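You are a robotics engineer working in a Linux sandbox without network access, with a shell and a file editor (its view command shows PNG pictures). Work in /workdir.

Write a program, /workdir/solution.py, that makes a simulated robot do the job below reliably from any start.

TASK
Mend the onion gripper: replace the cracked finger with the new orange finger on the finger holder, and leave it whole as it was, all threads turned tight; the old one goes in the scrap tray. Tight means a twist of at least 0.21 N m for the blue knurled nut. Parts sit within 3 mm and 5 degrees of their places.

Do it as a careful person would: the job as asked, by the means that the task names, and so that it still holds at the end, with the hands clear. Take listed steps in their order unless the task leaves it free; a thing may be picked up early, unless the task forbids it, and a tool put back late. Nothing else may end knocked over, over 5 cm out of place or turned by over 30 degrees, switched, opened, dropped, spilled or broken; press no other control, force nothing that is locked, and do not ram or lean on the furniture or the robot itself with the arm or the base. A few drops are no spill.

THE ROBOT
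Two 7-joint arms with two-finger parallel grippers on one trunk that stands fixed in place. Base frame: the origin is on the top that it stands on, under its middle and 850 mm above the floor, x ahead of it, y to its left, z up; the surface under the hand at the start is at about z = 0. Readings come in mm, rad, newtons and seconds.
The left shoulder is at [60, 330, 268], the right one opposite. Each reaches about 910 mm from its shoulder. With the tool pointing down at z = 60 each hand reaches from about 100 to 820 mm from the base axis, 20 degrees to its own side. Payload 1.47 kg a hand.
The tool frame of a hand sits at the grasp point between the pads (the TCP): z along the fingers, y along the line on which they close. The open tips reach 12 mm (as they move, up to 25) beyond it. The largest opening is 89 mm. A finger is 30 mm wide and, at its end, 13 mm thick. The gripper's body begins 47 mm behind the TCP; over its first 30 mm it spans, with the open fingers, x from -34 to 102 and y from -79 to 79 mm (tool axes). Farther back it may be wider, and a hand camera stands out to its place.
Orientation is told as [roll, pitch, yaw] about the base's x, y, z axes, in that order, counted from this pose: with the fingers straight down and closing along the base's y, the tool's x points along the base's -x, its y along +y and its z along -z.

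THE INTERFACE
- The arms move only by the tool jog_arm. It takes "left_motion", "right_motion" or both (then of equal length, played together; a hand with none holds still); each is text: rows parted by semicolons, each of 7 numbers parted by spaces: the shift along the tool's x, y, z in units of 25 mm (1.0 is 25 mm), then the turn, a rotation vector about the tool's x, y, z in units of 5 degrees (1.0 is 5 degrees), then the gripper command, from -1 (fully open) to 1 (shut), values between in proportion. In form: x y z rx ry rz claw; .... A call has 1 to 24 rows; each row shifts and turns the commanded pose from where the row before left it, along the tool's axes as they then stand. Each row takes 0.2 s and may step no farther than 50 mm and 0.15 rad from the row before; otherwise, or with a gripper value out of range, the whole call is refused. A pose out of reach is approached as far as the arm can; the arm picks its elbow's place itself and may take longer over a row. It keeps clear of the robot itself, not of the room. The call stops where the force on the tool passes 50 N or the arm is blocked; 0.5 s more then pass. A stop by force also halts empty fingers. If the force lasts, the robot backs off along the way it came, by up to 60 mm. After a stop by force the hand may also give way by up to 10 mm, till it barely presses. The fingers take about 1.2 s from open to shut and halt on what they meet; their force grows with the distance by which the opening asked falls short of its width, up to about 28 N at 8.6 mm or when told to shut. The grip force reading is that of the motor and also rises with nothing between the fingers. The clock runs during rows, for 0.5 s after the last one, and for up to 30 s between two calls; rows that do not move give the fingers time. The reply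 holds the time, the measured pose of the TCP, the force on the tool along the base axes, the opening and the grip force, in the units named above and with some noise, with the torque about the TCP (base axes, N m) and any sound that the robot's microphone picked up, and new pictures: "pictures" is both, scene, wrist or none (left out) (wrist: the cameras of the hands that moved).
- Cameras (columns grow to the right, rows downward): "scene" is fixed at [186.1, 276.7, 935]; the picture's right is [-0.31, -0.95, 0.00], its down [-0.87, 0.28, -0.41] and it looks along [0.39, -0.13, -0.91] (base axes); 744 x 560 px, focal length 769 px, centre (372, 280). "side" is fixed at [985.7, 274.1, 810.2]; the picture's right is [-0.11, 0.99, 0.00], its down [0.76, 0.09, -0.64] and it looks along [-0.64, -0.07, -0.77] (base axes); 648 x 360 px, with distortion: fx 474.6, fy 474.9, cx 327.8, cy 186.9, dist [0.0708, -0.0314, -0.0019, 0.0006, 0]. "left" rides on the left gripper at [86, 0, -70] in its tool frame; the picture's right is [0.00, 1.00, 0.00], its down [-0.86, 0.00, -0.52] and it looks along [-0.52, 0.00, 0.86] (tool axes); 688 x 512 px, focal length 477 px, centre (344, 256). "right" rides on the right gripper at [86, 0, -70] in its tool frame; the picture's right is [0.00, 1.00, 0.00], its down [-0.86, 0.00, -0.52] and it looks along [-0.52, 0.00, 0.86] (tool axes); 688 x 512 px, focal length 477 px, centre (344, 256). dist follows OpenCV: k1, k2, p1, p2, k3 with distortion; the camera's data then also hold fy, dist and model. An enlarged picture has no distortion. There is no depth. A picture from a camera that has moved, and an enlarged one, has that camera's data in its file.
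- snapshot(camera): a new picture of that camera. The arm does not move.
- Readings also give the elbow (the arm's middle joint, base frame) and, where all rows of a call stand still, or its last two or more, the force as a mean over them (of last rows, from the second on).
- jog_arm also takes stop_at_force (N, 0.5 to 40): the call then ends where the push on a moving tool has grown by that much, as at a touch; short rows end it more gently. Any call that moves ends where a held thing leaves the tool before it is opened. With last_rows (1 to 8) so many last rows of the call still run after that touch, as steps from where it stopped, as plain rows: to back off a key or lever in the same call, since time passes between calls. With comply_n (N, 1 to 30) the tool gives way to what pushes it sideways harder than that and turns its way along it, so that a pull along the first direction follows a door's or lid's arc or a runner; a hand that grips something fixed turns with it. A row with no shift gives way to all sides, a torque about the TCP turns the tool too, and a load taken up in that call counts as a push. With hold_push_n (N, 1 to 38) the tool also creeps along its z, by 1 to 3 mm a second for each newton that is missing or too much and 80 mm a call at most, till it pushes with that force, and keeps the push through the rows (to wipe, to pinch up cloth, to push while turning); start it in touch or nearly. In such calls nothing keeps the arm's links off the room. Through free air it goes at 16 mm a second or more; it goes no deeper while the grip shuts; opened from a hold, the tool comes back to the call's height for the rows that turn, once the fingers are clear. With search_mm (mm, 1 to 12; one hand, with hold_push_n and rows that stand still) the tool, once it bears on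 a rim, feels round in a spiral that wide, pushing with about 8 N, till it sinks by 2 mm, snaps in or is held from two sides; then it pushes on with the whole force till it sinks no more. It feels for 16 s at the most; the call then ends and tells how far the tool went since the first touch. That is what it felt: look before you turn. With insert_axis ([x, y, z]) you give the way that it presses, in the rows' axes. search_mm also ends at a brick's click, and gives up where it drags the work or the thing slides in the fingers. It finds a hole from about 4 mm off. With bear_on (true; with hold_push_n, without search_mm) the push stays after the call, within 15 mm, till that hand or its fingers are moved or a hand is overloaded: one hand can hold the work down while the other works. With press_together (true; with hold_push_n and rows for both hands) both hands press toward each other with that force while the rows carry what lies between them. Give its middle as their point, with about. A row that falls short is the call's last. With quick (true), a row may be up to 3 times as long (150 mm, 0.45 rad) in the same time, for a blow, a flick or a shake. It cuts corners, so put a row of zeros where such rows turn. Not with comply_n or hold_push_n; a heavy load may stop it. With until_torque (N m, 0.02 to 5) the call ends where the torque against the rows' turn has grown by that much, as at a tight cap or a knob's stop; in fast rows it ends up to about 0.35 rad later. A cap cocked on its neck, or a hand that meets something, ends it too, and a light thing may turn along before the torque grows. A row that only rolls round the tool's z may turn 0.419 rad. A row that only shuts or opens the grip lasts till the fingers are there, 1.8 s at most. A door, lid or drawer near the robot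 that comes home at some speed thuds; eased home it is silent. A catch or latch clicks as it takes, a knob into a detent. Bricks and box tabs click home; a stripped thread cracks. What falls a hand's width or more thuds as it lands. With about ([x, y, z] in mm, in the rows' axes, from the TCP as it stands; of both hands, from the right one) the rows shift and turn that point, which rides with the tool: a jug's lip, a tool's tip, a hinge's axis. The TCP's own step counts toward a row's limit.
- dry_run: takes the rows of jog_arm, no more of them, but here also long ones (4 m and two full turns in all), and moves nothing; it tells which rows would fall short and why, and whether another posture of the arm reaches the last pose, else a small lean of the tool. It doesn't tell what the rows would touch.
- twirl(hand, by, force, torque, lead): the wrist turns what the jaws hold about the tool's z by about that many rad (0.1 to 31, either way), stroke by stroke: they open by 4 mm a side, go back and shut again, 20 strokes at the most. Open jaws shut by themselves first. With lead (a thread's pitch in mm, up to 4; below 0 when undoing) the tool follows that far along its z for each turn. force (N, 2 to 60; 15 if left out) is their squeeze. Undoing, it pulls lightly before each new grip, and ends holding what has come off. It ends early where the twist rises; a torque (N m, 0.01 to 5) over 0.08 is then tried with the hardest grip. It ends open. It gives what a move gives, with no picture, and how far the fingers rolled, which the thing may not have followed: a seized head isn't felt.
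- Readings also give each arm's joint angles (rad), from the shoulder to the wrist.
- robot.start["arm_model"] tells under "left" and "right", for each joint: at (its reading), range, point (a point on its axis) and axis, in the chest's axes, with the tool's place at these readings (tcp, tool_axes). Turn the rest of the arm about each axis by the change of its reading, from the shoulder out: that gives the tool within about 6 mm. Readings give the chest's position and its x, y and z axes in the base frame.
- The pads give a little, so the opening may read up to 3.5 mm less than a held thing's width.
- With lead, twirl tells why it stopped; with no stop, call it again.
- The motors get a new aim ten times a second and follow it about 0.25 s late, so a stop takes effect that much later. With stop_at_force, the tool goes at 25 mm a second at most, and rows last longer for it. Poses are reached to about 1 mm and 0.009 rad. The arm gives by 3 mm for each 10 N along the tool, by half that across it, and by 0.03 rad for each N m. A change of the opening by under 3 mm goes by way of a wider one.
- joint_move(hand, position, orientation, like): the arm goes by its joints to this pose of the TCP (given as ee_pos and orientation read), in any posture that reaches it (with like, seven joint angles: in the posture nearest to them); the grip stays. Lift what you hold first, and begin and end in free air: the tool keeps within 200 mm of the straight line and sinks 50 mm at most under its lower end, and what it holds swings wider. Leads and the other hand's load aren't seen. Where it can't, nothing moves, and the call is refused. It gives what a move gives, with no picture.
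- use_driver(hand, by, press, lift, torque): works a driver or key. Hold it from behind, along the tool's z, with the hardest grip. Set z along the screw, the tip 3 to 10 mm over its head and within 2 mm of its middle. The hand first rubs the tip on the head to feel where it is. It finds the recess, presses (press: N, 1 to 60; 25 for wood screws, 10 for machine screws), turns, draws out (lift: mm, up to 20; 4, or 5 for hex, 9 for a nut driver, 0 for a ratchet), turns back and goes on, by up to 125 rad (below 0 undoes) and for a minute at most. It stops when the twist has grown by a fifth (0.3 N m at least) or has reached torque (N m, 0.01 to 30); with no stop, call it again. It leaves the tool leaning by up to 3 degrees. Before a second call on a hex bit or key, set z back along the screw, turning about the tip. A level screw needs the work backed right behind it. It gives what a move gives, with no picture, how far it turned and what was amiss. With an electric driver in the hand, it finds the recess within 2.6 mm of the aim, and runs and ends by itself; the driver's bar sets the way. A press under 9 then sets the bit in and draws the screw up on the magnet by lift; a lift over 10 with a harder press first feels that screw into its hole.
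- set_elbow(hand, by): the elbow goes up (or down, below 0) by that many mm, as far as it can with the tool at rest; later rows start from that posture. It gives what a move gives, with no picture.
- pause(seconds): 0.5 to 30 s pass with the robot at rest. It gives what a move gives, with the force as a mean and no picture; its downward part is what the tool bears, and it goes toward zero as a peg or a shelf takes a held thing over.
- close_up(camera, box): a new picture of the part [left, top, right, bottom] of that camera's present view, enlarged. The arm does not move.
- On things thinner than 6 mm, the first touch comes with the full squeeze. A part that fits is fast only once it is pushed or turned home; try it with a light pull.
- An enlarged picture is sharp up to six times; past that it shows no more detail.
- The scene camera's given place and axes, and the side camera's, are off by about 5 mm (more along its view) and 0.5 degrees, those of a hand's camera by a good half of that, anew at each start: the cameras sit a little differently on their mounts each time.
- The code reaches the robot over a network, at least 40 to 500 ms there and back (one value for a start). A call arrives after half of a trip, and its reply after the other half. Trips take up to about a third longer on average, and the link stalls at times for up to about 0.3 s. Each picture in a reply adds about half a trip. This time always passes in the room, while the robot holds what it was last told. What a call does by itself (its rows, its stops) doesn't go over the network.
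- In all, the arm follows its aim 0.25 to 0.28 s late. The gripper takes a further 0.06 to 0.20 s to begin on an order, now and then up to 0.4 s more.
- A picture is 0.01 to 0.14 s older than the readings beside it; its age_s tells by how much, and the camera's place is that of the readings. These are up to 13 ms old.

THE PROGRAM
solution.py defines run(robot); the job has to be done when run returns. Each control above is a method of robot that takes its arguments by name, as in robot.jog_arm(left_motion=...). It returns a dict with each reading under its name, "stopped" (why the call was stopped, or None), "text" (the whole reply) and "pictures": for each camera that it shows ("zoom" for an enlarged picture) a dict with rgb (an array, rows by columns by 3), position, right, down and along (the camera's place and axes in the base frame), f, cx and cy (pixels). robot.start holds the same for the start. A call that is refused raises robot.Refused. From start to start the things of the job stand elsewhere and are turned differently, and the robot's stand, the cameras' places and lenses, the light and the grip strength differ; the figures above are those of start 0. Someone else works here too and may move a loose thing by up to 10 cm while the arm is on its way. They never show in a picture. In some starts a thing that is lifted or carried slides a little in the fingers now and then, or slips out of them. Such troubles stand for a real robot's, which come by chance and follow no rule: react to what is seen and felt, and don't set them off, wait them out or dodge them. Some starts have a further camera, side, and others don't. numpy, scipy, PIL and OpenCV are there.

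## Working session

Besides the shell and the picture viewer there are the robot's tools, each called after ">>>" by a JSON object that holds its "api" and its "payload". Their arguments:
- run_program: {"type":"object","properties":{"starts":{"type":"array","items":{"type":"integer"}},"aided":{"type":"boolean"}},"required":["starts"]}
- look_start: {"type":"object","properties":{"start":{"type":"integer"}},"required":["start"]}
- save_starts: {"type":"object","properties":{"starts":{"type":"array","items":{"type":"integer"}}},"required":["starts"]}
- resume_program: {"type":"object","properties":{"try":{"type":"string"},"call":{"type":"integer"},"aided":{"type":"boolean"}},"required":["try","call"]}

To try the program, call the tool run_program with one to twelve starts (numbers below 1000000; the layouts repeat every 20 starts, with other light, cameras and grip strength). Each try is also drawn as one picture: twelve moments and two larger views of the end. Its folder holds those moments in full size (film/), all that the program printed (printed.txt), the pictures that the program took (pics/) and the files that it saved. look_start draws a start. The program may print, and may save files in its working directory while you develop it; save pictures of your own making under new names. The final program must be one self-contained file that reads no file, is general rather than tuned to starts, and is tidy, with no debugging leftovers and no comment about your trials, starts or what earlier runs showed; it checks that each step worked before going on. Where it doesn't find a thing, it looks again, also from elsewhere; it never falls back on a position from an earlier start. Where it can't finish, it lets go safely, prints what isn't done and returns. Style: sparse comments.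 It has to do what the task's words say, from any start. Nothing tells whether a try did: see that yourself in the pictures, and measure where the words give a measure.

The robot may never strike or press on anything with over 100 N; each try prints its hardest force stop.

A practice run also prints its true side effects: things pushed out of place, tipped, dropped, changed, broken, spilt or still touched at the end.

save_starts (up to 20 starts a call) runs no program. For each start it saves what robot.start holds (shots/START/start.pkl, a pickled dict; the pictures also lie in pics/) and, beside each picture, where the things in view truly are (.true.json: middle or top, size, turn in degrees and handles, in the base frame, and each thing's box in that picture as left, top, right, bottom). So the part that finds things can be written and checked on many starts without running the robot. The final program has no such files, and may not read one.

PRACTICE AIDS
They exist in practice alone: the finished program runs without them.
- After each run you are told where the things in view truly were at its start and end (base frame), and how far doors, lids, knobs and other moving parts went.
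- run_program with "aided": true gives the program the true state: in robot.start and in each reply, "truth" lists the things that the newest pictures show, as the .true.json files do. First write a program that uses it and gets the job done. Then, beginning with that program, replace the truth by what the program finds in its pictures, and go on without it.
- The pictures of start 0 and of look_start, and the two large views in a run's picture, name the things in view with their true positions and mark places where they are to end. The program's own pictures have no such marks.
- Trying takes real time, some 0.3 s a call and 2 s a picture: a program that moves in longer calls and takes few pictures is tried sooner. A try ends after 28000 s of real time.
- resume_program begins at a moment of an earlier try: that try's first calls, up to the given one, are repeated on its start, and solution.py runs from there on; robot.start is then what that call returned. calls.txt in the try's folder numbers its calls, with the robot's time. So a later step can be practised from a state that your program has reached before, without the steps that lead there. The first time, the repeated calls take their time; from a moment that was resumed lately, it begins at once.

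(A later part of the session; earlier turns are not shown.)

```bash
cd /workdir && cat src/a_head.py src/b_models.py src/c_vision.py
```

```text
"""Mend the onion gripper: nut off, cover off, swap the cracked finger, cover on, nut tight.

Lengths are in mm, angles in degrees unless a name says otherwise. A pose is a 4 x 4 matrix.
"""
import re
from collections import namedtuple
from contextlib import suppress
from functools import lru_cache
from itertools import product, takewhile

import cv2
import numpy as np
from scipy.spatial import ConvexHull
from scipy.spatial.transform import Rotation

UP = np.array([0.0, 0.0, 1.0])
TOOL_DOWN = np.diag([-1.0, 1.0, -1.0])


class Trouble(Exception):
    """A step could not be done."""


class Lost(Trouble):
    """A part is not where it should be."""


class Cramped(Trouble):
    """A part can't be taken where it is."""


# ---------------------------------------------------------------- geometry

def turn(axis, angle):
    return Rotation.from_rotvec(np.radians(angle) * unit(axis)).as_matrix()


def unit(v):
    v = np.asarray(v, float)
    return v / max(np.linalg.norm(v), 1e-9)


def pose(place=(0, 0, 0), axes=None):
    out = np.eye(4)
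    out[:3, 3] = place
    if axes is not None:
        out[:3, :3] = axes
    return out


def flat(x, y, z=0.0, yaw=0.0):
    return pose((x, y, z), turn(UP, yaw))


def apply(frame, points):
    return np.asarray(points, float) @ frame[:3, :3].T + frame[:3, 3]


def inverse(frame):
    return np.linalg.inv(frame)


def shifted(frame, by):
    return pose(frame[:3, 3] + by, frame[:3, :3])


def backed(tool, by):
    return shifted(tool, -by * tool[:3, 2])


def raised(tool, by):
    """The tool that much higher. If it leans, it first slides along its x, which keeps the grip's depth."""
    slide = np.clip(by / tool[2, 0], -9, 9) if abs(tool[2, 0]) > 0.2 else 0.0
    return tool @ pose((slide, 0, (by - slide * tool[2, 0]) / tool[2, 2]))


def nudged(frame, step):
    """The frame moved along and turned about its own axes (mm, degrees)."""
    return frame @ pose(step[:3], Rotation.from_rotvec(np.radians(step[3:6])).as_matrix())


def heading(v):
    return np.degrees(np.arctan2(v[1], v[0]))


def wrap(angle):
    return (angle + 180) % 360 - 180


def angle_between(a, b):
    return np.degrees(np.arccos(np.clip(unit(a) @ unit(b), -1, 1)))


def lean(frame):
    return angle_between(frame[:3, 2], UP)


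def swing(a, b):
    """The least rotation that takes direction a to direction b."""
    axis = np.cross(a, b)
    if np.linalg.norm(axis) < 1e-6:
        axis = np.cross(a, [1.0, 0.3, 0.0])
    return turn(axis, angle_between(a, b))


def downward(place, yaw, tilt=0.0):
    """A tool pose that points down; a tilt above 0 lifts the camera's side."""
    return pose(place, turn(UP, yaw) @ TOOL_DOWN @ turn((0, 1, 0), tilt))


def yaw_of(tool):
    return heading(swing(tool[:3, 2], -UP) @ tool[:3, 1]) - 90


def slant_of(seat):
    """The tool's tilt at which a part with this seat in the jaws stands upright."""
    return np.degrees(np.arctan2(seat[0, 2], -seat[2, 2]))


def gap(a, b):
    """The level distance between two frames."""
    return np.linalg.norm(a[:2, 3] - b[:2, 3])


def difference(a, b):
    """The step, as nudged takes it, that leads from frame a to frame b."""
    step = inverse(a) @ b
    return np.r_[step[:3, 3], Rotation.from_matrix(step[:3, :3]).as_rotvec(degrees=True)]


class Solid:
    """A convex piece. With a tint, its outline is looked for in pictures."""

    def __init__(self, points, tint=None):
        hull = ConvexHull(points)
        self.points = np.asarray(points, float)[hull.vertices]
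        self.planes = np.unique(np.round(hull.equations, 4), axis=0)
        self.tint, self.top = tint, self.points[:, 2].max()

    def distance(self, points):
        return (points @ self.planes[:, :3].T + self.planes[:, 3]).max(axis=1)

    def hides(self, eye, points):
        start = self.planes[:, :3] @ eye + self.planes[:, 3]
        rate = (points - eye) @ self.planes[:, :3].T
        cut = -start / np.where(np.abs(rate) < 1e-9, 1e-9, rate)
        enter = np.where(rate < 0, cut, 0).max(axis=1)
        leave = np.where(rate < 0, 1, cut).min(axis=1)
        return (enter < leave) & (enter < 0.995)


def box(x, y, z, tint=None, rounding=0.0):
    corners = np.array([[a, b, c] for a in x for b in y for c in z], float)
    if not rounding:
        return Solid(corners, tint)
    outward = np.sign(corners - corners.mean(axis=0))
    bulge = [unit([a, b, c]) for a in (0, 1) for b in (0, 1) for c in (0, 1) if a or b or c]
    return Solid(np.vstack([corners + outward * rounding * (b - 1) for b in bulge]), tint)


def drum(radius, z, tint=None, sides=48):
    a = np.linspace(0, 2 * np.pi, sides, endpoint=False)
    return Solid(np.vstack([np.c_[radius * np.cos(a), radius * np.sin(a), np.full(sides, h)] for h in z]), tint)


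def moved(solids, frame):
    return [Solid(apply(frame, s.points), s.tint) for s in solids]


def corners(solids):
    return np.vstack([s.points for s in solids])


def skin(solids, spacing=9.0):
    """Points all over the solids."""
    points = [corners(solids)]
    for solid in solids:
        low, high = solid.points.min(axis=0), solid.points.max(axis=0)
        ticks = [np.linspace(a, b, int((b - a) / spacing) + 2) for a, b in zip(low, high)]
        grid = np.stack(np.meshgrid(*ticks), axis=3).reshape(-1, 3)
        depth = solid.distance(grid)
        points.append(grid[(depth < 0.1) & (depth > -spacing / 2)])
    return np.vstack(points)


def summit(points):
    return points[points[:, 2] > points[:, 2].max() - 1.5].mean(axis=0)


def lowest(frame, points):
    return apply(frame, points)[:, 2].min()


# ---------------------------------------------------------------- the hand, in the tool's frame

OPEN, CAMERA, ARM_LENGTH = 89.2, (86, 0, -70), 655.0
WRIST_RING, WRIST_RADIUS = drum(76, (-247, -246), sides=12).points, 90.0


def tip_reach(width):
    """How far the fingertips stand out beyond the TCP."""
    return np.interp(width, (0, 18, 27, 36, 49, 67, 89), (24.6, 25.3, 25.0, 24.4, 23.0, 19.5, 12.0))


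def jaws(width):
    tip, inner = tip_reach(width), width / 2
    return [part for s in (-1, 1) for part in (
        box((-15.5, 15.5), (s * (inner - 0.5), s * (inner + 13)), (tip - 62, tip + 0.5)),
        box((-18, 18), (s * (inner + 8), s * (inner + 34)), (-60, tip - 36)))]


@lru_cache(None)
def hand_points(width):
    """Points on the jaws, and points on the body with its camera."""
    side = max(48, width / 2 + 35)
    body = [box((-34, 34), (-side, side), (-100, -47)), box((30, 104), (-25, 25), (-120, -47)),
            box((-58, 50), (-52, 52), (-200, -85))]
    return skin(jaws(width)), skin(body)


# ---------------------------------------------------------------- the things

# A tint is two weightings of red, green and blue; the lesser sum is high on the piece and low round it.
BLUE, RED = (-0.5, -0.1, 0.35) * 2, (0.3, -0.3, 0.0) * 2
LIGHT, DARK = (0.2, 0.3, 0.2) * 2, (-0.2, -0.3, -0.2) * 2
ORANGE, BROWN = (0.3, 0.0, -0.3, 0.0, 0.6, -0.6), (0.9, -0.1, -0.9, 0.0, 1.8, -1.8)

PALM_TOP, HEAD_TOP, COVER_TOP, LEAD_IN, STUD_TOP = 108.0, 124.0, 141.0, 148.5, 153.0
HOLDER_TOP, TRAY_FLOOR, BLADE, PITCH = 94.0, 4.0, 80.0, 1.25


def finger(tint):
    blade = [[x, side * y, z] for x in (-10, 10) for side in (-1, 1) for y, z in ((7, 0), (7, -10), (1.5, -BLADE))]
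    return [box((-14, 14), (-10, 10), (0, 16), tint, 1.5), Solid(blade, tint)]


# Origins: nut and cover under their middles, a finger under its head, the others on the table.
NUT = [drum(14.4, (4.7, 15.5), BLUE), drum(9, (0, 4.7), BLUE, 16)]
COVER = [drum(43, (0, 4), LIGHT, 96), drum(18, (4, 17), sides=24)]
PALM, FOOT = box((-50, 50), (-50, 50), (98, PALM_TOP), DARK), box((-85, 35), (-65, 65), (0, 14))
STAND = [PALM, FOOT, box((-82, -50), (-12, 12), (10, 110)), drum(4, (PALM_TOP, STUD_TOP), sides=12)]
HOLDER = [box((-30, 30), (-30, 30), (0, 6)), box((-18, 18), (-22, 22), (6, HOLDER_TOP))]
TRAY = [box((-75, 75), (-36, 36), (0, 26), RED, 3)]
TRAY_WALLS = [box((-75, 75), (-36, 36), (0, TRAY_FLOOR)),
              *(box((s * 72, s * 75), (-36, 36), (0, 26)) for s in (-1, 1)),
              *(box((-75, 75), (s * 33, s * 36), (0, 26)) for s in (-1, 1))]
NUT_SEAT, NUT_LOOSE = flat(0, 0, COVER_TOP), flat(0, 0, LEAD_IN)
COVER_SEAT, SPARE_SEAT = flat(0, 0, HEAD_TOP), flat(0, 0, HOLDER_TOP)
SLOTS = [flat(0, 0, 0, a) @ flat(34, 0, PALM_TOP, 90) for a in (0, 90, 180, 270)]

# The jaws close to this width on a piece whose middle is at this height; their tips pass it by depth.
Grip = namedtuple("Grip", "width height depth yaws tilts")
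ALL_ROUND = (180, 90, 270, 0, *(a for a in range(0, 360, 10) if a % 90))
NUT_GRIPS = [Grip(29.6, 10, 7.5, ALL_ROUND, (0,)), Grip(29.6, 10, 5.5, ALL_ROUND, (-22, 25, -35, 40, -42, 55, -60)),
             Grip(29.6, 10, 10, ALL_ROUND, (-90, -125, 137, -140, 145, 180))]
COVER_GRIPS = [Grip(35.8, 10.5, 4.7, ALL_ROUND, (0,)), Grip(35.8, 10.5, 0.5, ALL_ROUND, (-20, 20)),
               Grip(85.5, 2, 8, ALL_ROUND, (-125, -140, 180))]
FINGER_GRIPS = [Grip(27.7, 8, 6, (90, 270), (0,)), Grip(27.7, 8, 2, (90, 270), (-32, -45, -58, -84, 84)),
                Grip(19.7, 8, 2, (0, 180), (-32, -45, -58, -84, 84)),
                *(Grip(width, height, 8, yaws, (-85, 85, -115, 120, 138)) for width, height, yaws in (
                    (19.7, -30, (90, 270)), (19.7, -64, (90, 270)), (12.8, -30, (0, 180)), (7.8, -64, (0, 180))))]


LEVEL_SLACK, STEADY_SLACK, FREE_SLACK = (8, 8, 0, 0, 0, 6), (8, 8, 8, 0, 0, 6), (8, 8, 8, 8, 8, 8)


class Thing:
    """Something on the table. Its seat is its pose in its host's frame, or in the base frame if it has no host."""

    slack = STEADY_SLACK

    def __init__(self, name, solids, blocks=None):
        self.name, self.solids, self.blocks = name, solids, blocks or solids
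        self.host, self.seat, self.parts = None, None, []

    @property
    def pose(self):
        return self.seat if self.host is None else self.host.pose @ self.seat

    @property
    def top(self):
        """The middle of its top, in the base frame."""
        points = apply(self.pose, corners(s for s in self.model() if s.tint))
        return np.r_[(points.min(axis=0) + points.max(axis=0))[:2] / 2, points[:, 2].max()]

    def put(self, seat, host=None):
        if self.host is not None:
            self.host.parts.remove(self)
        self.seat, self.host = seat, host
        if host is not None:
            host.parts.append(self)

    def correct(self, found):
        self.seat = found if self.host is None else inverse(self.host.pose) @ found

    def model(self):
        return self.solids + [s for part in self.parts for s in moved(part.solids, part.seat)]

    def obstacles(self):
        """Its pieces in the base frame, each drawn out down to the table."""
        pieces = [apply(self.pose, s.points) for s in self.blocks]
        return [Solid(np.vstack([p, p * [1, 1, 0]])) for p in pieces]

    def guesses(self):
        """The ways in which it may stand, wherever that is."""
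        yaws = range(0, 180, 10) if self.seat is None else heading(self.pose[:, 0]) + np.arange(-40, 41, 10)
        return [flat(0, 0, 0, yaw) for yaw in yaws]


class Part(Thing):
    """A thing that is handled. Rests are its turns when it lies free; homes are the seats that it may fall into."""

    slack, slack_in_jaws, handy_slants = FREE_SLACK, (3, 0.7, 3, 1, 4, 1), (-12, 12)

    def __init__(self, name, solids, grips, rests, lift):
        super().__init__(name, solids)
        self.grips, self.lift, self.homes = grips, lift, []
        self.rests = [pose(-lowest(pose(axes=r), corners(solids)) * UP, r) for r in rests]

    @property
    def bottom(self):
        return lowest(self.pose, corners(self.solids))

    @property
    def fallen(self):
        """Its pose if it rested on the table right below where it is."""
        return flat(*self.top[:2], 0, heading(self.pose[:, 0])) @ self.rests[0]

    def guesses(self):
        return [flat(0, 0, level, yaw) @ rest for level in (0, HEAD_TOP - 6) for rest in self.rests
                for yaw in range(0, 180 if abs(rest[2, 2]) > 0.9 else 360, 12)]

    def likenesses(self):
        """Poses that look much like its own."""
        return [self.pose]

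    def is_handy(self, seat):
        """Whether it can be fitted when it sits so in the jaws."""
        return self.handy_slants[0] < slant_of(seat) < self.handy_slants[1]

    def grasps(self):
        """Tool poses and widths for taking it, the straightest first."""
        found, floor = [], self.bottom + 1.5
        for grip in self.grips:
            tips = corners(jaws(grip.width))
            back = pose((0, 0, grip.depth - tip_reach(grip.width)))
            for tilt in grip.tilts:
                for yaw in grip.yaws:
                    tool = self.pose @ downward((0, 0, grip.height), yaw, tilt) @ back
                    jaws_level = abs(tool[2, 1]) < (0.5 if tilt == 0 else 0.13)
                    if jaws_level and tool[2, 2] < -0.53 and (self.host is None or tilt == 0):
                        found.append((abs(tilt), raised(tool, max(floor - lowest(tool, tips), 0)), grip.width))
        return [(tool, width) for _, tool, width in sorted(found, key=lambda f: f[0])]


class Finger(Part):
    handy_slants = (-65, 12)

    def __init__(self, name):
        rests = [turn((1, 0, 0), 84), turn((0, 1, 0), 87), turn((1, 0, 0), 0), turn((1, 0, 0), 180)]
        super().__init__(name, finger(ORANGE), FINGER_GRIPS, rests, BLADE + 15)


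class RoundPart(Part):
    def __init__(self, name, solids, grips, rests, lift):
        super().__init__(name, solids, grips, [turn((1, 0, 0), angle) for angle in rests], lift)

    def correct(self, found):
        """Its outline doesn't show its turn about its own axis."""
        if angle_between(self.pose[:, 2], found[:, 2]) < 20:
            found = pose(found[:3, 3], swing(self.pose[:3, 2], found[:3, 2]) @ self.pose[:3, :3])
        super().correct(found)

    def guesses(self, levels=(0, HEAD_TOP)):
        return [flat(0, 0, level, heading(self.pose[:, 0]) + yaw) @ rest for level in levels for rest in self.rests
                for yaw in range(0, 360, 360 if abs(rest[2, 2]) > 0.9 else 20)]

    def likenesses(self):
        middle = self.solids[0].points.mean(axis=0)
        others = self.guesses((0,)) if self.host is None else []
        return [self.pose] + [shifted(other, apply(self.pose, middle) - apply(other, middle)) for other in others]


class Nut(RoundPart):
    """Its outline is too round to show a tilt."""

    slack, slack_in_jaws = STEADY_SLACK, (0, 0.7, 3, 0, 0, 0)


# ---------------------------------------------------------------- seeing

class View:
    """A picture and its camera. Mount is the correction of the camera's given place."""

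    def __init__(self, picture, mount, tool, width):
        self.rgb = np.asarray(picture["rgb"], np.float32)
        axes = np.array([picture["right"], picture["down"], picture["along"]], float).T
        self.given = pose(picture["position"], Rotation.from_matrix(axes).as_matrix())
        self.mount = mount
        self.f, self.centre = picture["f"], np.array([picture["cx"], picture["cy"]]) - 0.5
        self.size = np.array(self.rgb.shape[1::-1])
        self.tool = tool
        self.blinds = moved(jaws(width), tool)

    @property
    def camera(self):
        return nudged(self.given, self.mount)

    def project(self, points, camera=None):
        local = apply(inverse(self.camera if camera is None else camera), points)
        return self.f * local[:, :2] / np.maximum(local[:, 2:], 1.0) + self.centre

    def on_level(self, pixels, z):
        camera = self.camera
        pixels = np.atleast_2d(pixels)
        rays = np.c_[(pixels - self.centre) / self.f, np.ones(len(pixels))] @ camera[:3, :3].T
        return camera[:3, 3] + rays * ((z - camera[2, 3]) / np.minimum(rays[:, 2:], -1e-3))

    def shows(self, points, margin=3, hiders=()):
        pixels, eye = self.project(points), self.camera[:3, 3]
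        seen = np.all((pixels > margin) & (pixels < self.size - 1 - margin), axis=1)
        for solid in [*self.blinds, *hiders]:
            seen[seen] = ~solid.hides(eye, points[seen])
        return seen

    def sample(self, pixels):
        grid = np.ascontiguousarray(pixels, np.float32)
        return cv2.remap(self.rgb, grid[..., 0], grid[..., 1], cv2.INTER_CUBIC, borderMode=cv2.BORDER_REPLICATE)


def shade(rgb, tint):
    tint = np.asarray(tint, np.float32)
    return np.minimum(np.sum(rgb * tint[..., :3], axis=-1), np.sum(rgb * tint[..., 3:], axis=-1))


def outline(view, solids, frame, hiders=(), whole=False):
    """Points on the visible outlines of tinted solids: in the solids' frame, with outward normals and tints."""
    eye = apply(inverse(frame), view.camera[:3, 3])
    found = [np.zeros((0, 11))]
    for solid in solids:
        if solid.tint is None:
            continue
        pixels = view.project(apply(frame, solid.points))
        ring = cv2.convexHull(pixels.astype(np.float32), returnPoints=False).ravel()
        ring = np.r_[ring, ring[0]]
        sides = np.diff(pixels[ring], axis=0)
        run = np.r_[0, np.cumsum(np.linalg.norm(sides, axis=1) + 1e-9)]
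        at = np.linspace(0, run[-1], int(np.clip(run[-1] / 4, 24, 120)), endpoint=False) + 1e-6
        side = np.searchsorted(run, at) - 1
        points = np.stack([np.interp(at, run, c) for c in solid.points[ring].T], axis=1)
        normals = sides[side] @ [[0, -1], [1, 0]] / np.diff(run)[side, None]
        normals *= np.sign(np.sum(normals * (pixels[ring[side]] - pixels.mean(axis=0)), axis=1))[:, None]
        seen = np.ones(len(points), bool) if whole else view.shows(apply(frame, points), hiders=hiders)
        for other in solids:
            if other is not solid:
                seen &= ~other.hides(eye, points)
                if other.tint == solid.tint:
                    seen &= ~other.hides(eye, eye + 3 * (points - eye))
        found.append(np.c_[points, normals, np.tile(solid.tint, (len(points), 1))][seen])
    found = np.vstack(found)
    return found[:, :3], found[:, 3:5], found[:, 5:]


def edges(view, pixels, normals, tints, reach):
    """How far along each normal the tint falls most steeply, and whether it does at all."""
    steps = np.arange(-reach - 1.5, reach + 1.6, 0.5)
    line = pixels[:, None] + steps[None, :, None] * normals[:, None]
    across = (normals @ [[0, -1], [1, 0]])[:, None]
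    level = shade(sum(view.sample(line + k * across) for k in (-1, 0, 1)) / 3, tints[:, None])
    fall = level[:, :-4] - level[:, 4:]
    best = np.argmax(fall[:, 1:-1], axis=1) + 1
    a, b, c = (fall[np.arange(len(best)), best + k] for k in (-1, 0, 1))
    fine = np.clip(0.5 * (a - c) / np.minimum(a - 2 * b + c, -1e-6), -1, 1)
    return steps[best + 2] + 0.5 * fine, (b > 6) & (b >= a) & (b >= c)


def fit(views, solids, frame, slack, reaches=(12, 6, 3, 2), hiders=(), pivot=None, mount_slack=None):
    """Fit the outline of solids to the views; return their pose and the share of the outline that lies on edges.

    Slack is how far they may be off along and about the pivot's axes (else the base's).
    With mount_slack the views' common mount is corrected as well.
    """
    pivot = pose(frame[:3, 3]) if pivot is None else pivot
    seat = inverse(pivot) @ frame
    slack = np.r_[slack, np.zeros(6) if mount_slack is None else mount_slack].astype(float)
    free = np.flatnonzero(slack)
    state, share = np.r_[np.zeros(6), views[0].mount], 0.0
    middle = apply(frame, corners(s for s in solids if s.tint).mean(axis=0))
    grain = max(1, *(0.42 * v.f / np.linalg.norm(middle - v.camera[:3, 3]) for v in views))

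    def misses(x, marks):
        at = nudged(pivot, x) @ seat
        return np.concatenate([
            np.sum((v.project(apply(at, p), None if mount_slack is None else nudged(v.given, x[6:])) - q) * n, axis=1)
            for v, p, n, q in marks])

    for reach in np.multiply(reaches, grain):
        at, marks, tried = nudged(pivot, state) @ seat, [], 0
        for view in views:
            points, normals, tints = outline(view, solids, at, hiders)
            tried += len(points)
            if len(points):
                pixels = view.project(apply(at, points))
                offset, found = edges(view, pixels, normals, tints, reach)
                marks.append((view, points[found], normals[found], (pixels + offset[:, None] * normals)[found]))
        if sum(len(m[1]) for m in marks) < 12:
            return at, 0.0
        for _ in range(4):
            miss = misses(state, marks)
            slope = np.stack([(misses(state + 0.01 * np.eye(12)[i], marks) - miss) / 0.01 for i in free], axis=1)
            weight = 0.5 / (1 + (miss / (0.3 * reach)) ** 2)
            state[free] -= np.linalg.solve(slope.T * weight @ slope + np.diag(slack[free] ** -2),
                                           slope.T * weight @ miss + state[free] / slack[free] ** 2)
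        if mount_slack is not None:
            views[0].mount[:] = state[6:]
        share = np.sum(np.abs(misses(state, marks)) < 1.5 * grain) / tried
    return nudged(pivot, state) @ seat, share


def scan(view, solids, frames, count=10):
    """Slide each frame all over its level; return the poses whose outlines best meet edges."""
    tinted = corners(s for s in solids if s.tint)
    middle, across = tinted.mean(axis=0), np.ptp(tinted, axis=0).max()
    height = view.camera[2, 3] - apply(frames[0], middle)[2]
    blur = np.clip(across * view.f / max(height, 50) / 35, 2, 7)
    slopes = {}
    for tint in {s.tint for s in solids if s.tint}:
        slope = np.stack(np.gradient(cv2.GaussianBlur(shade(view.rgb, tint), (0, 0), blur))[::-1], axis=2) * blur
        slopes[tint] = np.pad(slope / (np.linalg.norm(slope, axis=2, keepdims=True) + 4), ((1, 1), (1, 1), (0, 0)))
    columns, rows = (np.arange(0, n, 1.5 * blur) for n in view.size)
    tiles = [np.stack(np.meshgrid(c, r), axis=2).reshape(-1, 2)
             for c in np.array_split(columns, 3) for r in np.array_split(rows, 2)]
    to_camera, best = inverse(view.camera), []
    for frame in frames:
        centre = apply(frame, middle)
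        for tile in tiles:
            places = view.on_level(tile, centre[2])
            origin = view.on_level(tile.mean(axis=0), centre[2])[0]
            at = shifted(frame, origin - centre)
            points, normals, tints = outline(view, solids, at, whole=True)
            if len(points) < 12:
                continue
            pick = np.linspace(0, len(points) - 1, min(len(points), 24 if across < 40 else 80)).astype(int)
            slides = np.float32((places - origin) @ to_camera[:3, :3].T)
            local = np.float32(apply(to_camera @ at, points[pick]))[:, None] + slides
            pixels = np.clip(view.f * local[..., :2] / local[..., 2:] + view.centre + 1.5, 0, view.size + 1).astype(int)
            score = -sum(slopes[tuple(tints[k])][p[:, 1], p[:, 0]] @ normals[k] for k, p in zip(pick, pixels))
            for _ in range(2):
                k = np.argmax(score)
                best.append((score[k] / len(pick), places[k], shifted(frame, places[k] - centre)))
                score[np.linalg.norm(places - places[k], axis=1) < 25] = -np.inf
    kept = []
    for _, place, frame in sorted(best, key=lambda b: -b[0]):
        if len(kept) < count and sum(np.linalg.norm(place - other) < 25 for other, _ in kept) < 4:
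            kept.append((place, frame))
    return [frame for _, frame in kept]


def disc(radius):
    return cv2.getStructuringElement(cv2.MORPH_ELLIPSE, (2 * int(radius) + 1,) * 2)


def open_table(views, solids, middle, cell=2.0, half=420):
    """Bare spots and how far each is from the table's edge. The table is the smooth ground between the solids."""
    ticks = np.arange(-half, half, cell)
    places = np.dstack([*np.meshgrid(middle[0] + ticks, middle[1] + ticks), np.zeros((len(ticks),) * 2)])
    seen, rough = np.zeros((2, *places.shape[:2]), bool)
    for view in views:
        clear = np.zeros(view.size[::-1], np.uint8)
        clear[4:-4, 4:-4] = 1
        for solid in [*solids, *view.blinds]:
            shape = cv2.convexHull(np.clip(view.project(solid.points), -3000, 3000).astype(np.int32))
            cv2.polylines(cv2.fillConvexPoly(clear, shape, 0), [shape], True, 0, 16)
        tone = cv2.GaussianBlur(np.log(view.rgb + 20), (0, 0), 1.5)
        slope = np.hypot(*np.gradient(tone, axis=(0, 1))).mean(axis=2)
        grid = np.float32(view.project(places.reshape(-1, 3))).reshape(*seen.shape, 2)
        here = cv2.remap(clear, grid, None, cv2.INTER_NEAREST) > 0
        seen |= here
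        rough |= here & (cv2.remap(cv2.dilate(slope, np.ones((3, 3))), grid, None, cv2.INTER_LINEAR) > 0.02)
    room = cv2.distanceTransform(np.pad(np.uint8(seen & ~rough), 1), cv2.DIST_L2, 5)[1:-1, 1:-1] * cell
    feet = np.vstack([s.points[s.points[:, 2] < 5, :2] for s in solids])
    round_feet = cv2.convexHull(np.int32((feet - middle[:2] + half) / cell))
    between = cv2.fillConvexPoly(np.zeros(seen.shape, np.uint8), round_feet, 1)
    labels = cv2.connectedComponents(np.uint8(room > 16))[1]
    table = np.isin(labels, labels[(cv2.dilate(between, np.ones((9, 9))) > 0) & (labels > 0)])
    ground = places[cv2.dilate(np.uint8(table), disc(14 / cell)) > 0][:, :2]
    rim = cv2.convexHull(np.float32(np.vstack([ground, feet])))
    spots = places[::5, ::5][(table & (room > 22))[::5, ::5]]
    return spots, np.array([cv2.pointPolygonTest(rim, tuple(p[:2]), True) for p in spots])
```

```bash
cd /workdir && cat src/d_arm.py src/e_bench.py
```

```text
# ---------------------------------------------------------------- the arm

class Arm:
    """One arm. Aim is the commanded pose of its tool; parts holds what is in its jaws."""

    def __init__(self, robot, side):
        self.robot, self.side, self.reply = robot, side, robot.start
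        self.sign = 1 if side == "left" else -1
        self.shoulder = np.array([60.0, 330.0 * self.sign, 268.0])
        self.aim, self.opening = self.pose, OPEN
        self.mount, self.parts, self.held_width = np.zeros(6), [], 0.0

    def reading(self, name):
        return self.reply[f"{self.side}_{name}"]

    @property
    def pose(self):
        turned = Rotation.from_euler("xyz", self.reading("orientation")).as_matrix()
        return pose(self.reading("ee_pos"), turned @ TOOL_DOWN)

    @property
    def width(self):
        return self.reading("width")

    @property
    def wrist(self):
        return self.sign * np.degrees(self.reading("joint angles")[6])

    def azimuth(self, tool):
        return heading(tool[:3, 3] - self.shoulder)

    def roll(self, tool):
        """About where the wrist's last joint stands with the tool in this pose."""
        return wrap(yaw_of(tool) - self.azimuth(tool) + 180)

    def rolled(self, place, roll):
        return downward(place, roll - 180 + self.azimuth(pose(place)))

    def within_reach(self, place):
        """The nearest place at that height which the tool reaches pointing down."""
        out = (place - self.shoulder) * [1, 1, 0]
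        far = 66 + np.sqrt(635 ** 2 - (place[2] - 21) ** 2)
        return place + unit(out) * (np.clip(np.linalg.norm(out), 200, far) - np.linalg.norm(out))

    def path(self, stops, step=40.0, turn_step=8.0):
        """Poses along straight lines through the stops; the wrist turns the way that its range allows."""
        poses, a = [], self.aim
        roll = self.wrist + wrap(self.roll(a) - self.wrist)
        for b in stops:
            change = wrap(self.roll(b) - roll)
            change = change if abs(change) < 20 else self.roll(b) - roll
            spin = change + wrap(self.azimuth(b) - self.azimuth(a))
            leans = [Rotation.from_matrix(turn(UP, -yaw_of(t)) @ t[:3, :3] @ TOOL_DOWN).as_rotvec() for t in (a, b)]
            angle = np.hypot(spin, np.degrees(np.linalg.norm(leans[1] - leans[0])))
            count = int(max(np.linalg.norm(b[:3, 3] - a[:3, 3]) / step, angle / turn_step)) + 1
            for share in np.arange(1, count + 1) / count:
                leaning = Rotation.from_rotvec(leans[0] + share * (leans[1] - leans[0])).as_matrix()
                axes = turn(UP, yaw_of(a) + share * spin) @ leaning @ TOOL_DOWN
                poses.append(pose(a[:3, 3] + share * (b[:3, 3] - a[:3, 3]), axes))
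            a, roll = b, roll + change
        return poses

    def motion(self, poses):
        rows = [[*difference(a, b) / np.repeat((25, 5), 3), 1 - 2 * self.opening / OPEN]
                for a, b in zip([self.aim, *poses], poses)]
        return {f"{self.side}_motion": "; ".join(" ".join(f"{v:.5f}" for v in row) for row in rows)}

    def reaches(self, stops):
        """Whether the arm can go from the first stop through the others."""
        if any(np.linalg.norm(apply(t, WRIST_RING) - self.shoulder, axis=1).min() > ARM_LENGTH for t in stops[1:]):
            return False
        text = self.robot.dry_run(**self.motion(self.path(stops, 150, 45)))["text"]
        short = re.search(r"fall short\D*([\d, ]*\d)", text)
        return not short or max(map(int, short[1].split(","))) <= len(self.path(stops[:1], 150, 45))

    def is_at(self, tool, slack=10.0):
        return np.linalg.norm(difference(tool, self.pose)) < slack

    def follow(self, poses, **options):
        """Play the poses as far as the arm reaches; return whether nothing stopped it."""
        while poses:
            batch = poses[:24]
            self.reply = self.robot.jog_arm(**self.motion(batch), **options)
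            stopped = self.reply["stopped"]
            if stopped and "on the row's line" in self.reply["text"]:
                self.aim = self.nearest_on([self.aim, *batch])
            elif stopped or "hold_push_n" in options or not self.is_at(batch[-1], 3.5):
                self.aim = self.pose
            else:
                self.aim = batch[-1]
            if self.parts and (self.width < self.held_width - 6 or "left the tool" in (stopped or "")):
                part = self.parts[0]
                part.put(part.fallen)
                raise Lost(f"the {part.name} slipped out of the jaws")
            if stopped or not self.is_at(batch[-1]):
                return not stopped
            poses = self.path(poses[24:25]) + poses[25:]
        return True

    def nearest_on(self, poses):
        along = [nudged(a, share * difference(a, b))
                 for a, b in zip(poses, poses[1:]) for share in np.linspace(0, 1, 21)]
        return min(along, key=lambda t: np.linalg.norm(difference(t, self.pose)))

    def move(self, *stops, step=40.0):
        if not self.follow(self.path(stops, step)):
            raise Trouble(f"the arm was stopped: {self.reply['stopped']}")

    def feel(self, goal, force=4.0, step=4.0):
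        """Move gently; return whether the goal was reached without a touch."""
        return self.follow(self.path([goal], step, 1.5), stop_at_force=force) and self.is_at(goal)

    def rise(self, height, force=12.0):
        return self.feel(shifted(self.aim, height * UP), force, 5.0)

    def descend(self, goal, stages, point=(0, 0, 0), line=UP):
        """Come down a line to the goal by stages, steering a point of the tool onto it. False at a touch."""
        error = np.zeros(3)
        for height in stages:
            if not self.feel(shifted(goal, height * line - error)):
                return False
            miss = apply(self.pose, point) - apply(goal, point) - height * line
            error += miss * [0.8, 0.8, 0.5]
        return True

    def grip(self, opening):
        self.opening = min(opening, OPEN)
        self.follow([self.aim])

    def hold(self, part):
        part.put(inverse(self.pose) @ part.pose, self)
        self.held_width = self.width

    def screw(self, angle, **options):
        """Roll about the tool's z, clockwise from above if above 0, following the thread's lead."""
        count = int(abs(angle) / 23) + 1
        steps = [(0, 0, PITCH * a / 360, 0, 0, a) for a in np.arange(1, count + 1) * angle / count]
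        return self.follow([nudged(self.aim, np.array(step)) for step in steps], **options)

    def wind(self, roll):
        """Roll the open hand till the wrist's last joint stands there."""
        angle = self.wrist - roll
        count = int(abs(angle) / 23) + 1
        self.follow([self.aim @ flat(0, 0, 0, a) for a in np.arange(1, count + 1) * angle / count])

    def raise_elbow(self):
        self.reply = self.robot.set_elbow(hand=self.side, by=300)

    @property
    def flipped(self):
        """Whether a tilted move has left the wrist turned over, where it has less reach."""
        return self.reading("joint angles")[5] < 0

    def unflip(self):
        tool = self.rolled(self.within_reach(self.aim[:3, 3]), 0)
        with suppress(self.robot.Refused):
            self.reply = self.robot.joint_move(
                hand=self.side, position=tool[:3, 3].tolist(), orientation=[0, 0, np.radians(wrap(yaw_of(tool)))],
                like=[0, 0, 0, 1.6, 0, 1.5, 0])
            self.aim = self.pose

    def look(self):
        self.reply = {**self.reply, **self.robot.snapshot(camera=self.side)}
        return View(self.reply["pictures"][self.side], self.mount, self.pose, self.width)


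# ---------------------------------------------------------------- the bench

SURE, CLEAR_HEIGHT = 0.6, 175.0
RIGHT_HAND_PARK = np.array([280.0, -520.0, 380.0])


class Bench:
    """What is known of the things on the table, and how to look for them."""

    def __init__(self, robot):
        self.robot, self.arm = robot, Arm(robot, "left")
        self.stand, self.holder = Thing("onion gripper", STAND), Thing("finger holder", HOLDER)
        self.tray = Thing("scrap tray", TRAY, TRAY_WALLS)
        self.nut = Nut("nut", NUT, NUT_GRIPS, (0, 180, 90), 20)
        self.cover = RoundPart("cover", COVER, COVER_GRIPS, (0, 180), 45)
        self.fingers, self.new = [Finger("finger") for _ in SLOTS], Finger("new finger")
        for part, seat in zip([self.nut, self.cover, *self.fingers], [NUT_SEAT, COVER_SEAT, *SLOTS]):
            part.put(seat, self.stand)
        self.new.put(SPARE_SEAT, self.holder)
        self.nut.homes, self.cover.homes = [(NUT_LOOSE, self.stand)], [(COVER_SEAT, self.stand)]
        self.old = self.slot = self.spots = self.margins = None

    def things(self, but=None):
        """The things whose places are known, but for one and what sits in it."""
        wholes = [self.stand, self.holder, self.tray, self.nut, self.cover, self.new, *self.fingers]
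        wholes = [t for t in wholes if t.host is None and t.seat is not None and t is not but]
        return wholes + [part for t in wholes for part in t.parts if part is not but]

    def hiders(self, but):
        return [s for t in self.things(but) + self.arm.parts for s in moved(t.blocks, t.pose)]

    def obstacles(self, but=None):
        return [s for t in self.things(but) for s in t.obstacles()]

    def clearance(self, part, frame):
        """How high the part, in this pose, is over what lies under it; far below 0 if another part is there."""
        points, core = apply(frame, corners(part.solids)), apply(frame, [part.solids[0].points.mean(axis=0)])
        heights = [points[:, 2]]
        for solid in self.hiders(part):
            if solid.tint and solid.distance(core)[0] < 0:
                return -np.inf
            over = solid.distance(points * (1, 1, 0) + (solid.top - 2) * UP) < 0
            heights.append(points[over & (points[:, 2] > solid.top - 8), 2] - solid.top)
        return np.concatenate(heights).min()

    def is_clear(self, tool, width, solids, room):
        """Whether hand and wrist are clear of the table and the solids with the tool in this pose."""
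        tips, body = (apply(tool, points) for points in hand_points(round(width)))
        wrist = apply(tool, WRIST_RING)
        return body[:, 2].min() > 3 and wrist[:, 2].min() > WRIST_RADIUS and all(
            s.distance(body).min() > max(room, 5) and s.distance(wrist).min() > WRIST_RADIUS
            and (s.top < tips[:, 2].min() or s.distance(tips).min() > room) for s in solids)

    def has_room(self, tool, width, obstacles, room, roll_limit=160):
        return (abs(self.arm.roll(tool)) < roll_limit and self.is_clear(tool, width, obstacles, room)
                and self.arm.reaches([*self.route(tool), tool]))

    def room_at_spots(self, obstacles):
        return np.minimum(np.min([s.distance(self.spots) for s in obstacles], axis=0) - 12, self.margins)

    def distances(self, place):
        return np.linalg.norm((self.spots - place)[:, :2], axis=1)

    def drawbacks(self, obstacles, room):
        """How ill each bare spot suits: for less room than this, for a near edge and for a long reach."""
        lack = np.maximum(room - self.room_at_spots(obstacles), 0)
        return 6 * lack - 1.5 * self.margins + 4 * np.maximum(self.distances(self.arm.shoulder) - 590, 0)

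    def hang(self, tool):
        """How far the hand and its load reach below the TCP."""
        points = [*hand_points(30)] + [apply(part.seat, corners(part.solids)) for part in self.arm.parts]
        return tool[2, 3] - lowest(tool, np.vstack(points))

    def route(self, goal):
        """Up, across and down to the goal, but no lower than what clears everything."""
        start = self.arm.aim
        level = CLEAR_HEIGHT + max(self.hang(start), self.hang(goal))
        return [shifted(t, max(level - t[2, 3], 0) * UP) for t in (start, goal)]

    def travel(self, goal):
        """Follow the route; where that overstretches the arm, draw it in and go on."""
        arm, tilted = self.arm, angle_between(goal[:3, 2], -UP) > 15
        step = 10 if arm.parts else 40
        if arm.flipped and not tilted:
            arm.move(shifted(self.route(goal)[0], 70 * UP), step=step)
            arm.unflip()
        for _ in range(5):
            up, over = self.route(goal)
            arm.move(up, over, step=step)
            if arm.is_at(over, 15):
                break
            arm.feel(shifted(arm.aim, 25 * unit((arm.shoulder - arm.aim[:3, 3]) * (1, 1, 0))), step=5)
        if tilted:
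            arm.raise_elbow()

    def look_from(self, place, roll):
        place = self.arm.within_reach(np.maximum(place, (0, RIGHT_HAND_PARK[1] + 340, 0)))
        self.travel(self.arm.rolled(place, np.clip(roll, -155, 155)))
        return self.arm.look()

    def look_at(self, thing, height, roll):
        return self.look_from(thing.top + height * UP, roll)

    def vantages(self, middle):
        """Wide views of a place, then of its surroundings."""
        for offset in ((0, 0), (0, -200), (0, 200), (150, 0), (-150, 0), (0, -400)):
            place = np.r_[middle[:2] + offset, 350]
            for roll in (85, -95):
                yield self.look_from(place + 90 * self.arm.rolled(place, roll)[:3, 0], roll)

    def refit(self, thing, views, reaches=(12, 6, 3, 2)):
        """Correct the thing's place by the views; return whether they show it there."""
        found, share = fit(views, thing.model(), thing.pose, LEVEL_SLACK, reaches, self.hiders(thing))
        if share > SURE:
            thing.correct(found)
        return share > SURE

    def view_pair(self, part):
        """Two new views of a part, from different sides on which little hides it."""
        arm, points, hiders = self.arm, apply(part.pose, corners(part.solids)), self.hiders(part)
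        above, now = np.r_[part.top[:2], max(part.top[2] + 110, 200)], arm.roll(arm.aim)
        tools = {roll: arm.rolled(above, roll) @ pose((40, 0, 0)) for roll in range(-150, 151, 30)}
        hidden = {roll: np.any([s.hides(apply(tool, CAMERA), points) for s in hiders], axis=0).mean()
                  for roll, tool in tools.items()}
        pairs = [(a, b) for a in tools for b in tools if abs(wrap(a - b)) >= 90]
        pair = min(pairs, key=lambda p: hidden[p[0]] + hidden[p[1]] + (abs(p[0] - now) + abs(p[1] - p[0])) / 2000)
        return [self.look_from(tools[roll][:3, 3], roll) for roll in pair]

    def measure(self, part):
        """Fit a part to two new views; return whether they show it there. Of likenesses, the one that rests wins."""
        views, hiders = self.view_pair(part), self.hiders(part)
        if part.host is self.stand:
            self.refit(self.stand, views)
        fits = [fit(views, part.solids, start, part.slack, (20, 12, 6, 3, 2), hiders) for start in part.likenesses()]
        found, share = max(fits, key=lambda f: f[1] - 0.04 * min(abs(self.clearance(part, f[0])), 8))
        off = self.clearance(part, found) if part.host is None else 0.0
        if share <= SURE or not -6 < off < 30:
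            return False
        part.correct(shifted(found, -off * UP) if abs(off) < 3 else found)
        return True

    def spot(self, thing, view):
        """Look for the thing all over one view."""
        model, hiders, before, tried = thing.model(), self.hiders(thing), thing.seat, []
        fits = [fit([view], model, guess, thing.slack, hiders=hiders) for guess in scan(view, model, thing.guesses())]
        for found, share in sorted(fits, key=lambda f: -f[1]):
            if isinstance(thing, Part):
                thing.put(found)
                untried = sum(gap(found, t) < 25 for t in tried) < 2
                if untried and share > 0.55 and abs(self.clearance(thing, found)) < 35:
                    tried.append(found)
                    if self.measure(thing):
                        return True
                thing.put(before)
            elif share > SURE and all(gap(found, t.pose) > 45 for t in self.things(thing)):
                thing.put(shifted(found, -found[2, 3] * UP))
                return True
        return False

    def search(self, thing):
        known = [t.top for t in (thing, self.stand) if t.seat is not None]
        for view in self.vantages(known[0] if known else self.arm.shoulder + (450, 0, 0)):
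            if self.spot(thing, view):
                return view
        raise Trouble(f"the {thing.name} was not found")

    def locate(self, thing, height, roll):
        """Measure the thing from near; search for it if it is no longer there."""
        for aside in (0, 0, 70, -70, 140):
            view = self.look_at(thing, height, wrap(roll + aside))
            if self.refit(thing, [view]):
                return view
            if not self.spot(thing, view):
                self.search(thing)
        raise Trouble(f"the {thing.name} could not be measured")

    def find(self, part):
        """Look for a part that has left the hand: where it should be, in the seats near by, then all round."""
        fallen = part.fallen
        for seat, host in [(part.seat, part.host)] + [(s, h) for s, h in part.homes if gap(h.pose @ s, fallen) < 60]:
            part.put(seat, host)
            if self.measure(part):
                return
        part.put(fallen)
        self.search(part)

    def calibrate(self):
        """Measure the stand from all round, and with it how the camera sits on the hand."""
        for _ in range(3):
            self.arm.mount[:] = 0
            if self.stand.seat is None or not self.spot(self.stand, self.look_at(self.stand, 170, 100)):
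                self.search(self.stand)
            views = [self.look_at(self.stand, height, roll)
                     for height, roll in ((150, 100), (60, 10), (105, -80), (45, -150))]
            found, share = fit(views, self.stand.model(), self.stand.pose, LEVEL_SLACK, (16, 9, 5, 3, 2, 2),
                               mount_slack=(2, 2, 5, 0.4, 0.4, 0.4))
            if share > SURE:
                turns = [found @ flat(0, 0, 0, a) for a in (0, 90, 180, 270)]
                foot = [Solid(FOOT.points, DARK), Solid(PALM.points), *STAND[2:]]
                self.stand.put(max(turns, key=lambda t: fit(views, foot, t, (1, 1, 0, 0, 0, 0), (4, 3))[1]))
                return
        raise Trouble("the onion gripper could not be measured")

    def survey(self):
        """Find the stand, the holder, the tray and the bare parts of the table."""
        arm = self.arm
        for camera in (arm.side, "scene"):
            if self.spot(self.stand, View(self.robot.start["pictures"][camera], arm.mount, arm.pose, arm.width)):
                break
        self.calibrate()
        views = [self.look_at(self.stand, 200, 85)]
        for thing in (self.holder, self.tray):
            if not self.spot(thing, views[0]):
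                views.append(self.search(thing))
        middle = np.mean([t.top for t in (self.stand, self.holder, self.tray)], axis=0) * (1, 1, 0)
        views += [self.look_from(middle + (0, -90, 350), roll) for roll in (85, -70)]
        for thing in (self.holder, self.tray):
            self.refit(thing, views)
        self.spots, self.margins = open_table(views, self.hiders(None), middle)

    def find_cracked(self):
        """The cracked finger is the one that has lost its orange."""
        views = [self.locate(self.stand, 130, roll) for roll in (0, 90)]
        patch = np.array([[x, y, 16] for x in (-8, 0, 8) for y in (-5, 0, 5)])
        shades = [max(np.median(shade(v.sample(v.project(apply(f.pose, patch))[None]), ORANGE)) for v in views)
                  for f in self.fingers]
        if min(shades) > 0.7 * np.median(shades):
            raise Trouble("no finger looks cracked")
        self.old = self.fingers[int(np.argmin(shades))]
        self.old.name, self.old.solids, self.slot = "cracked finger", finger(BROWN), self.old.seat
        self.old.homes = [(self.slot, self.stand)]
        self.new.homes = [(self.slot, self.stand), (SPARE_SEAT, self.holder)]
```

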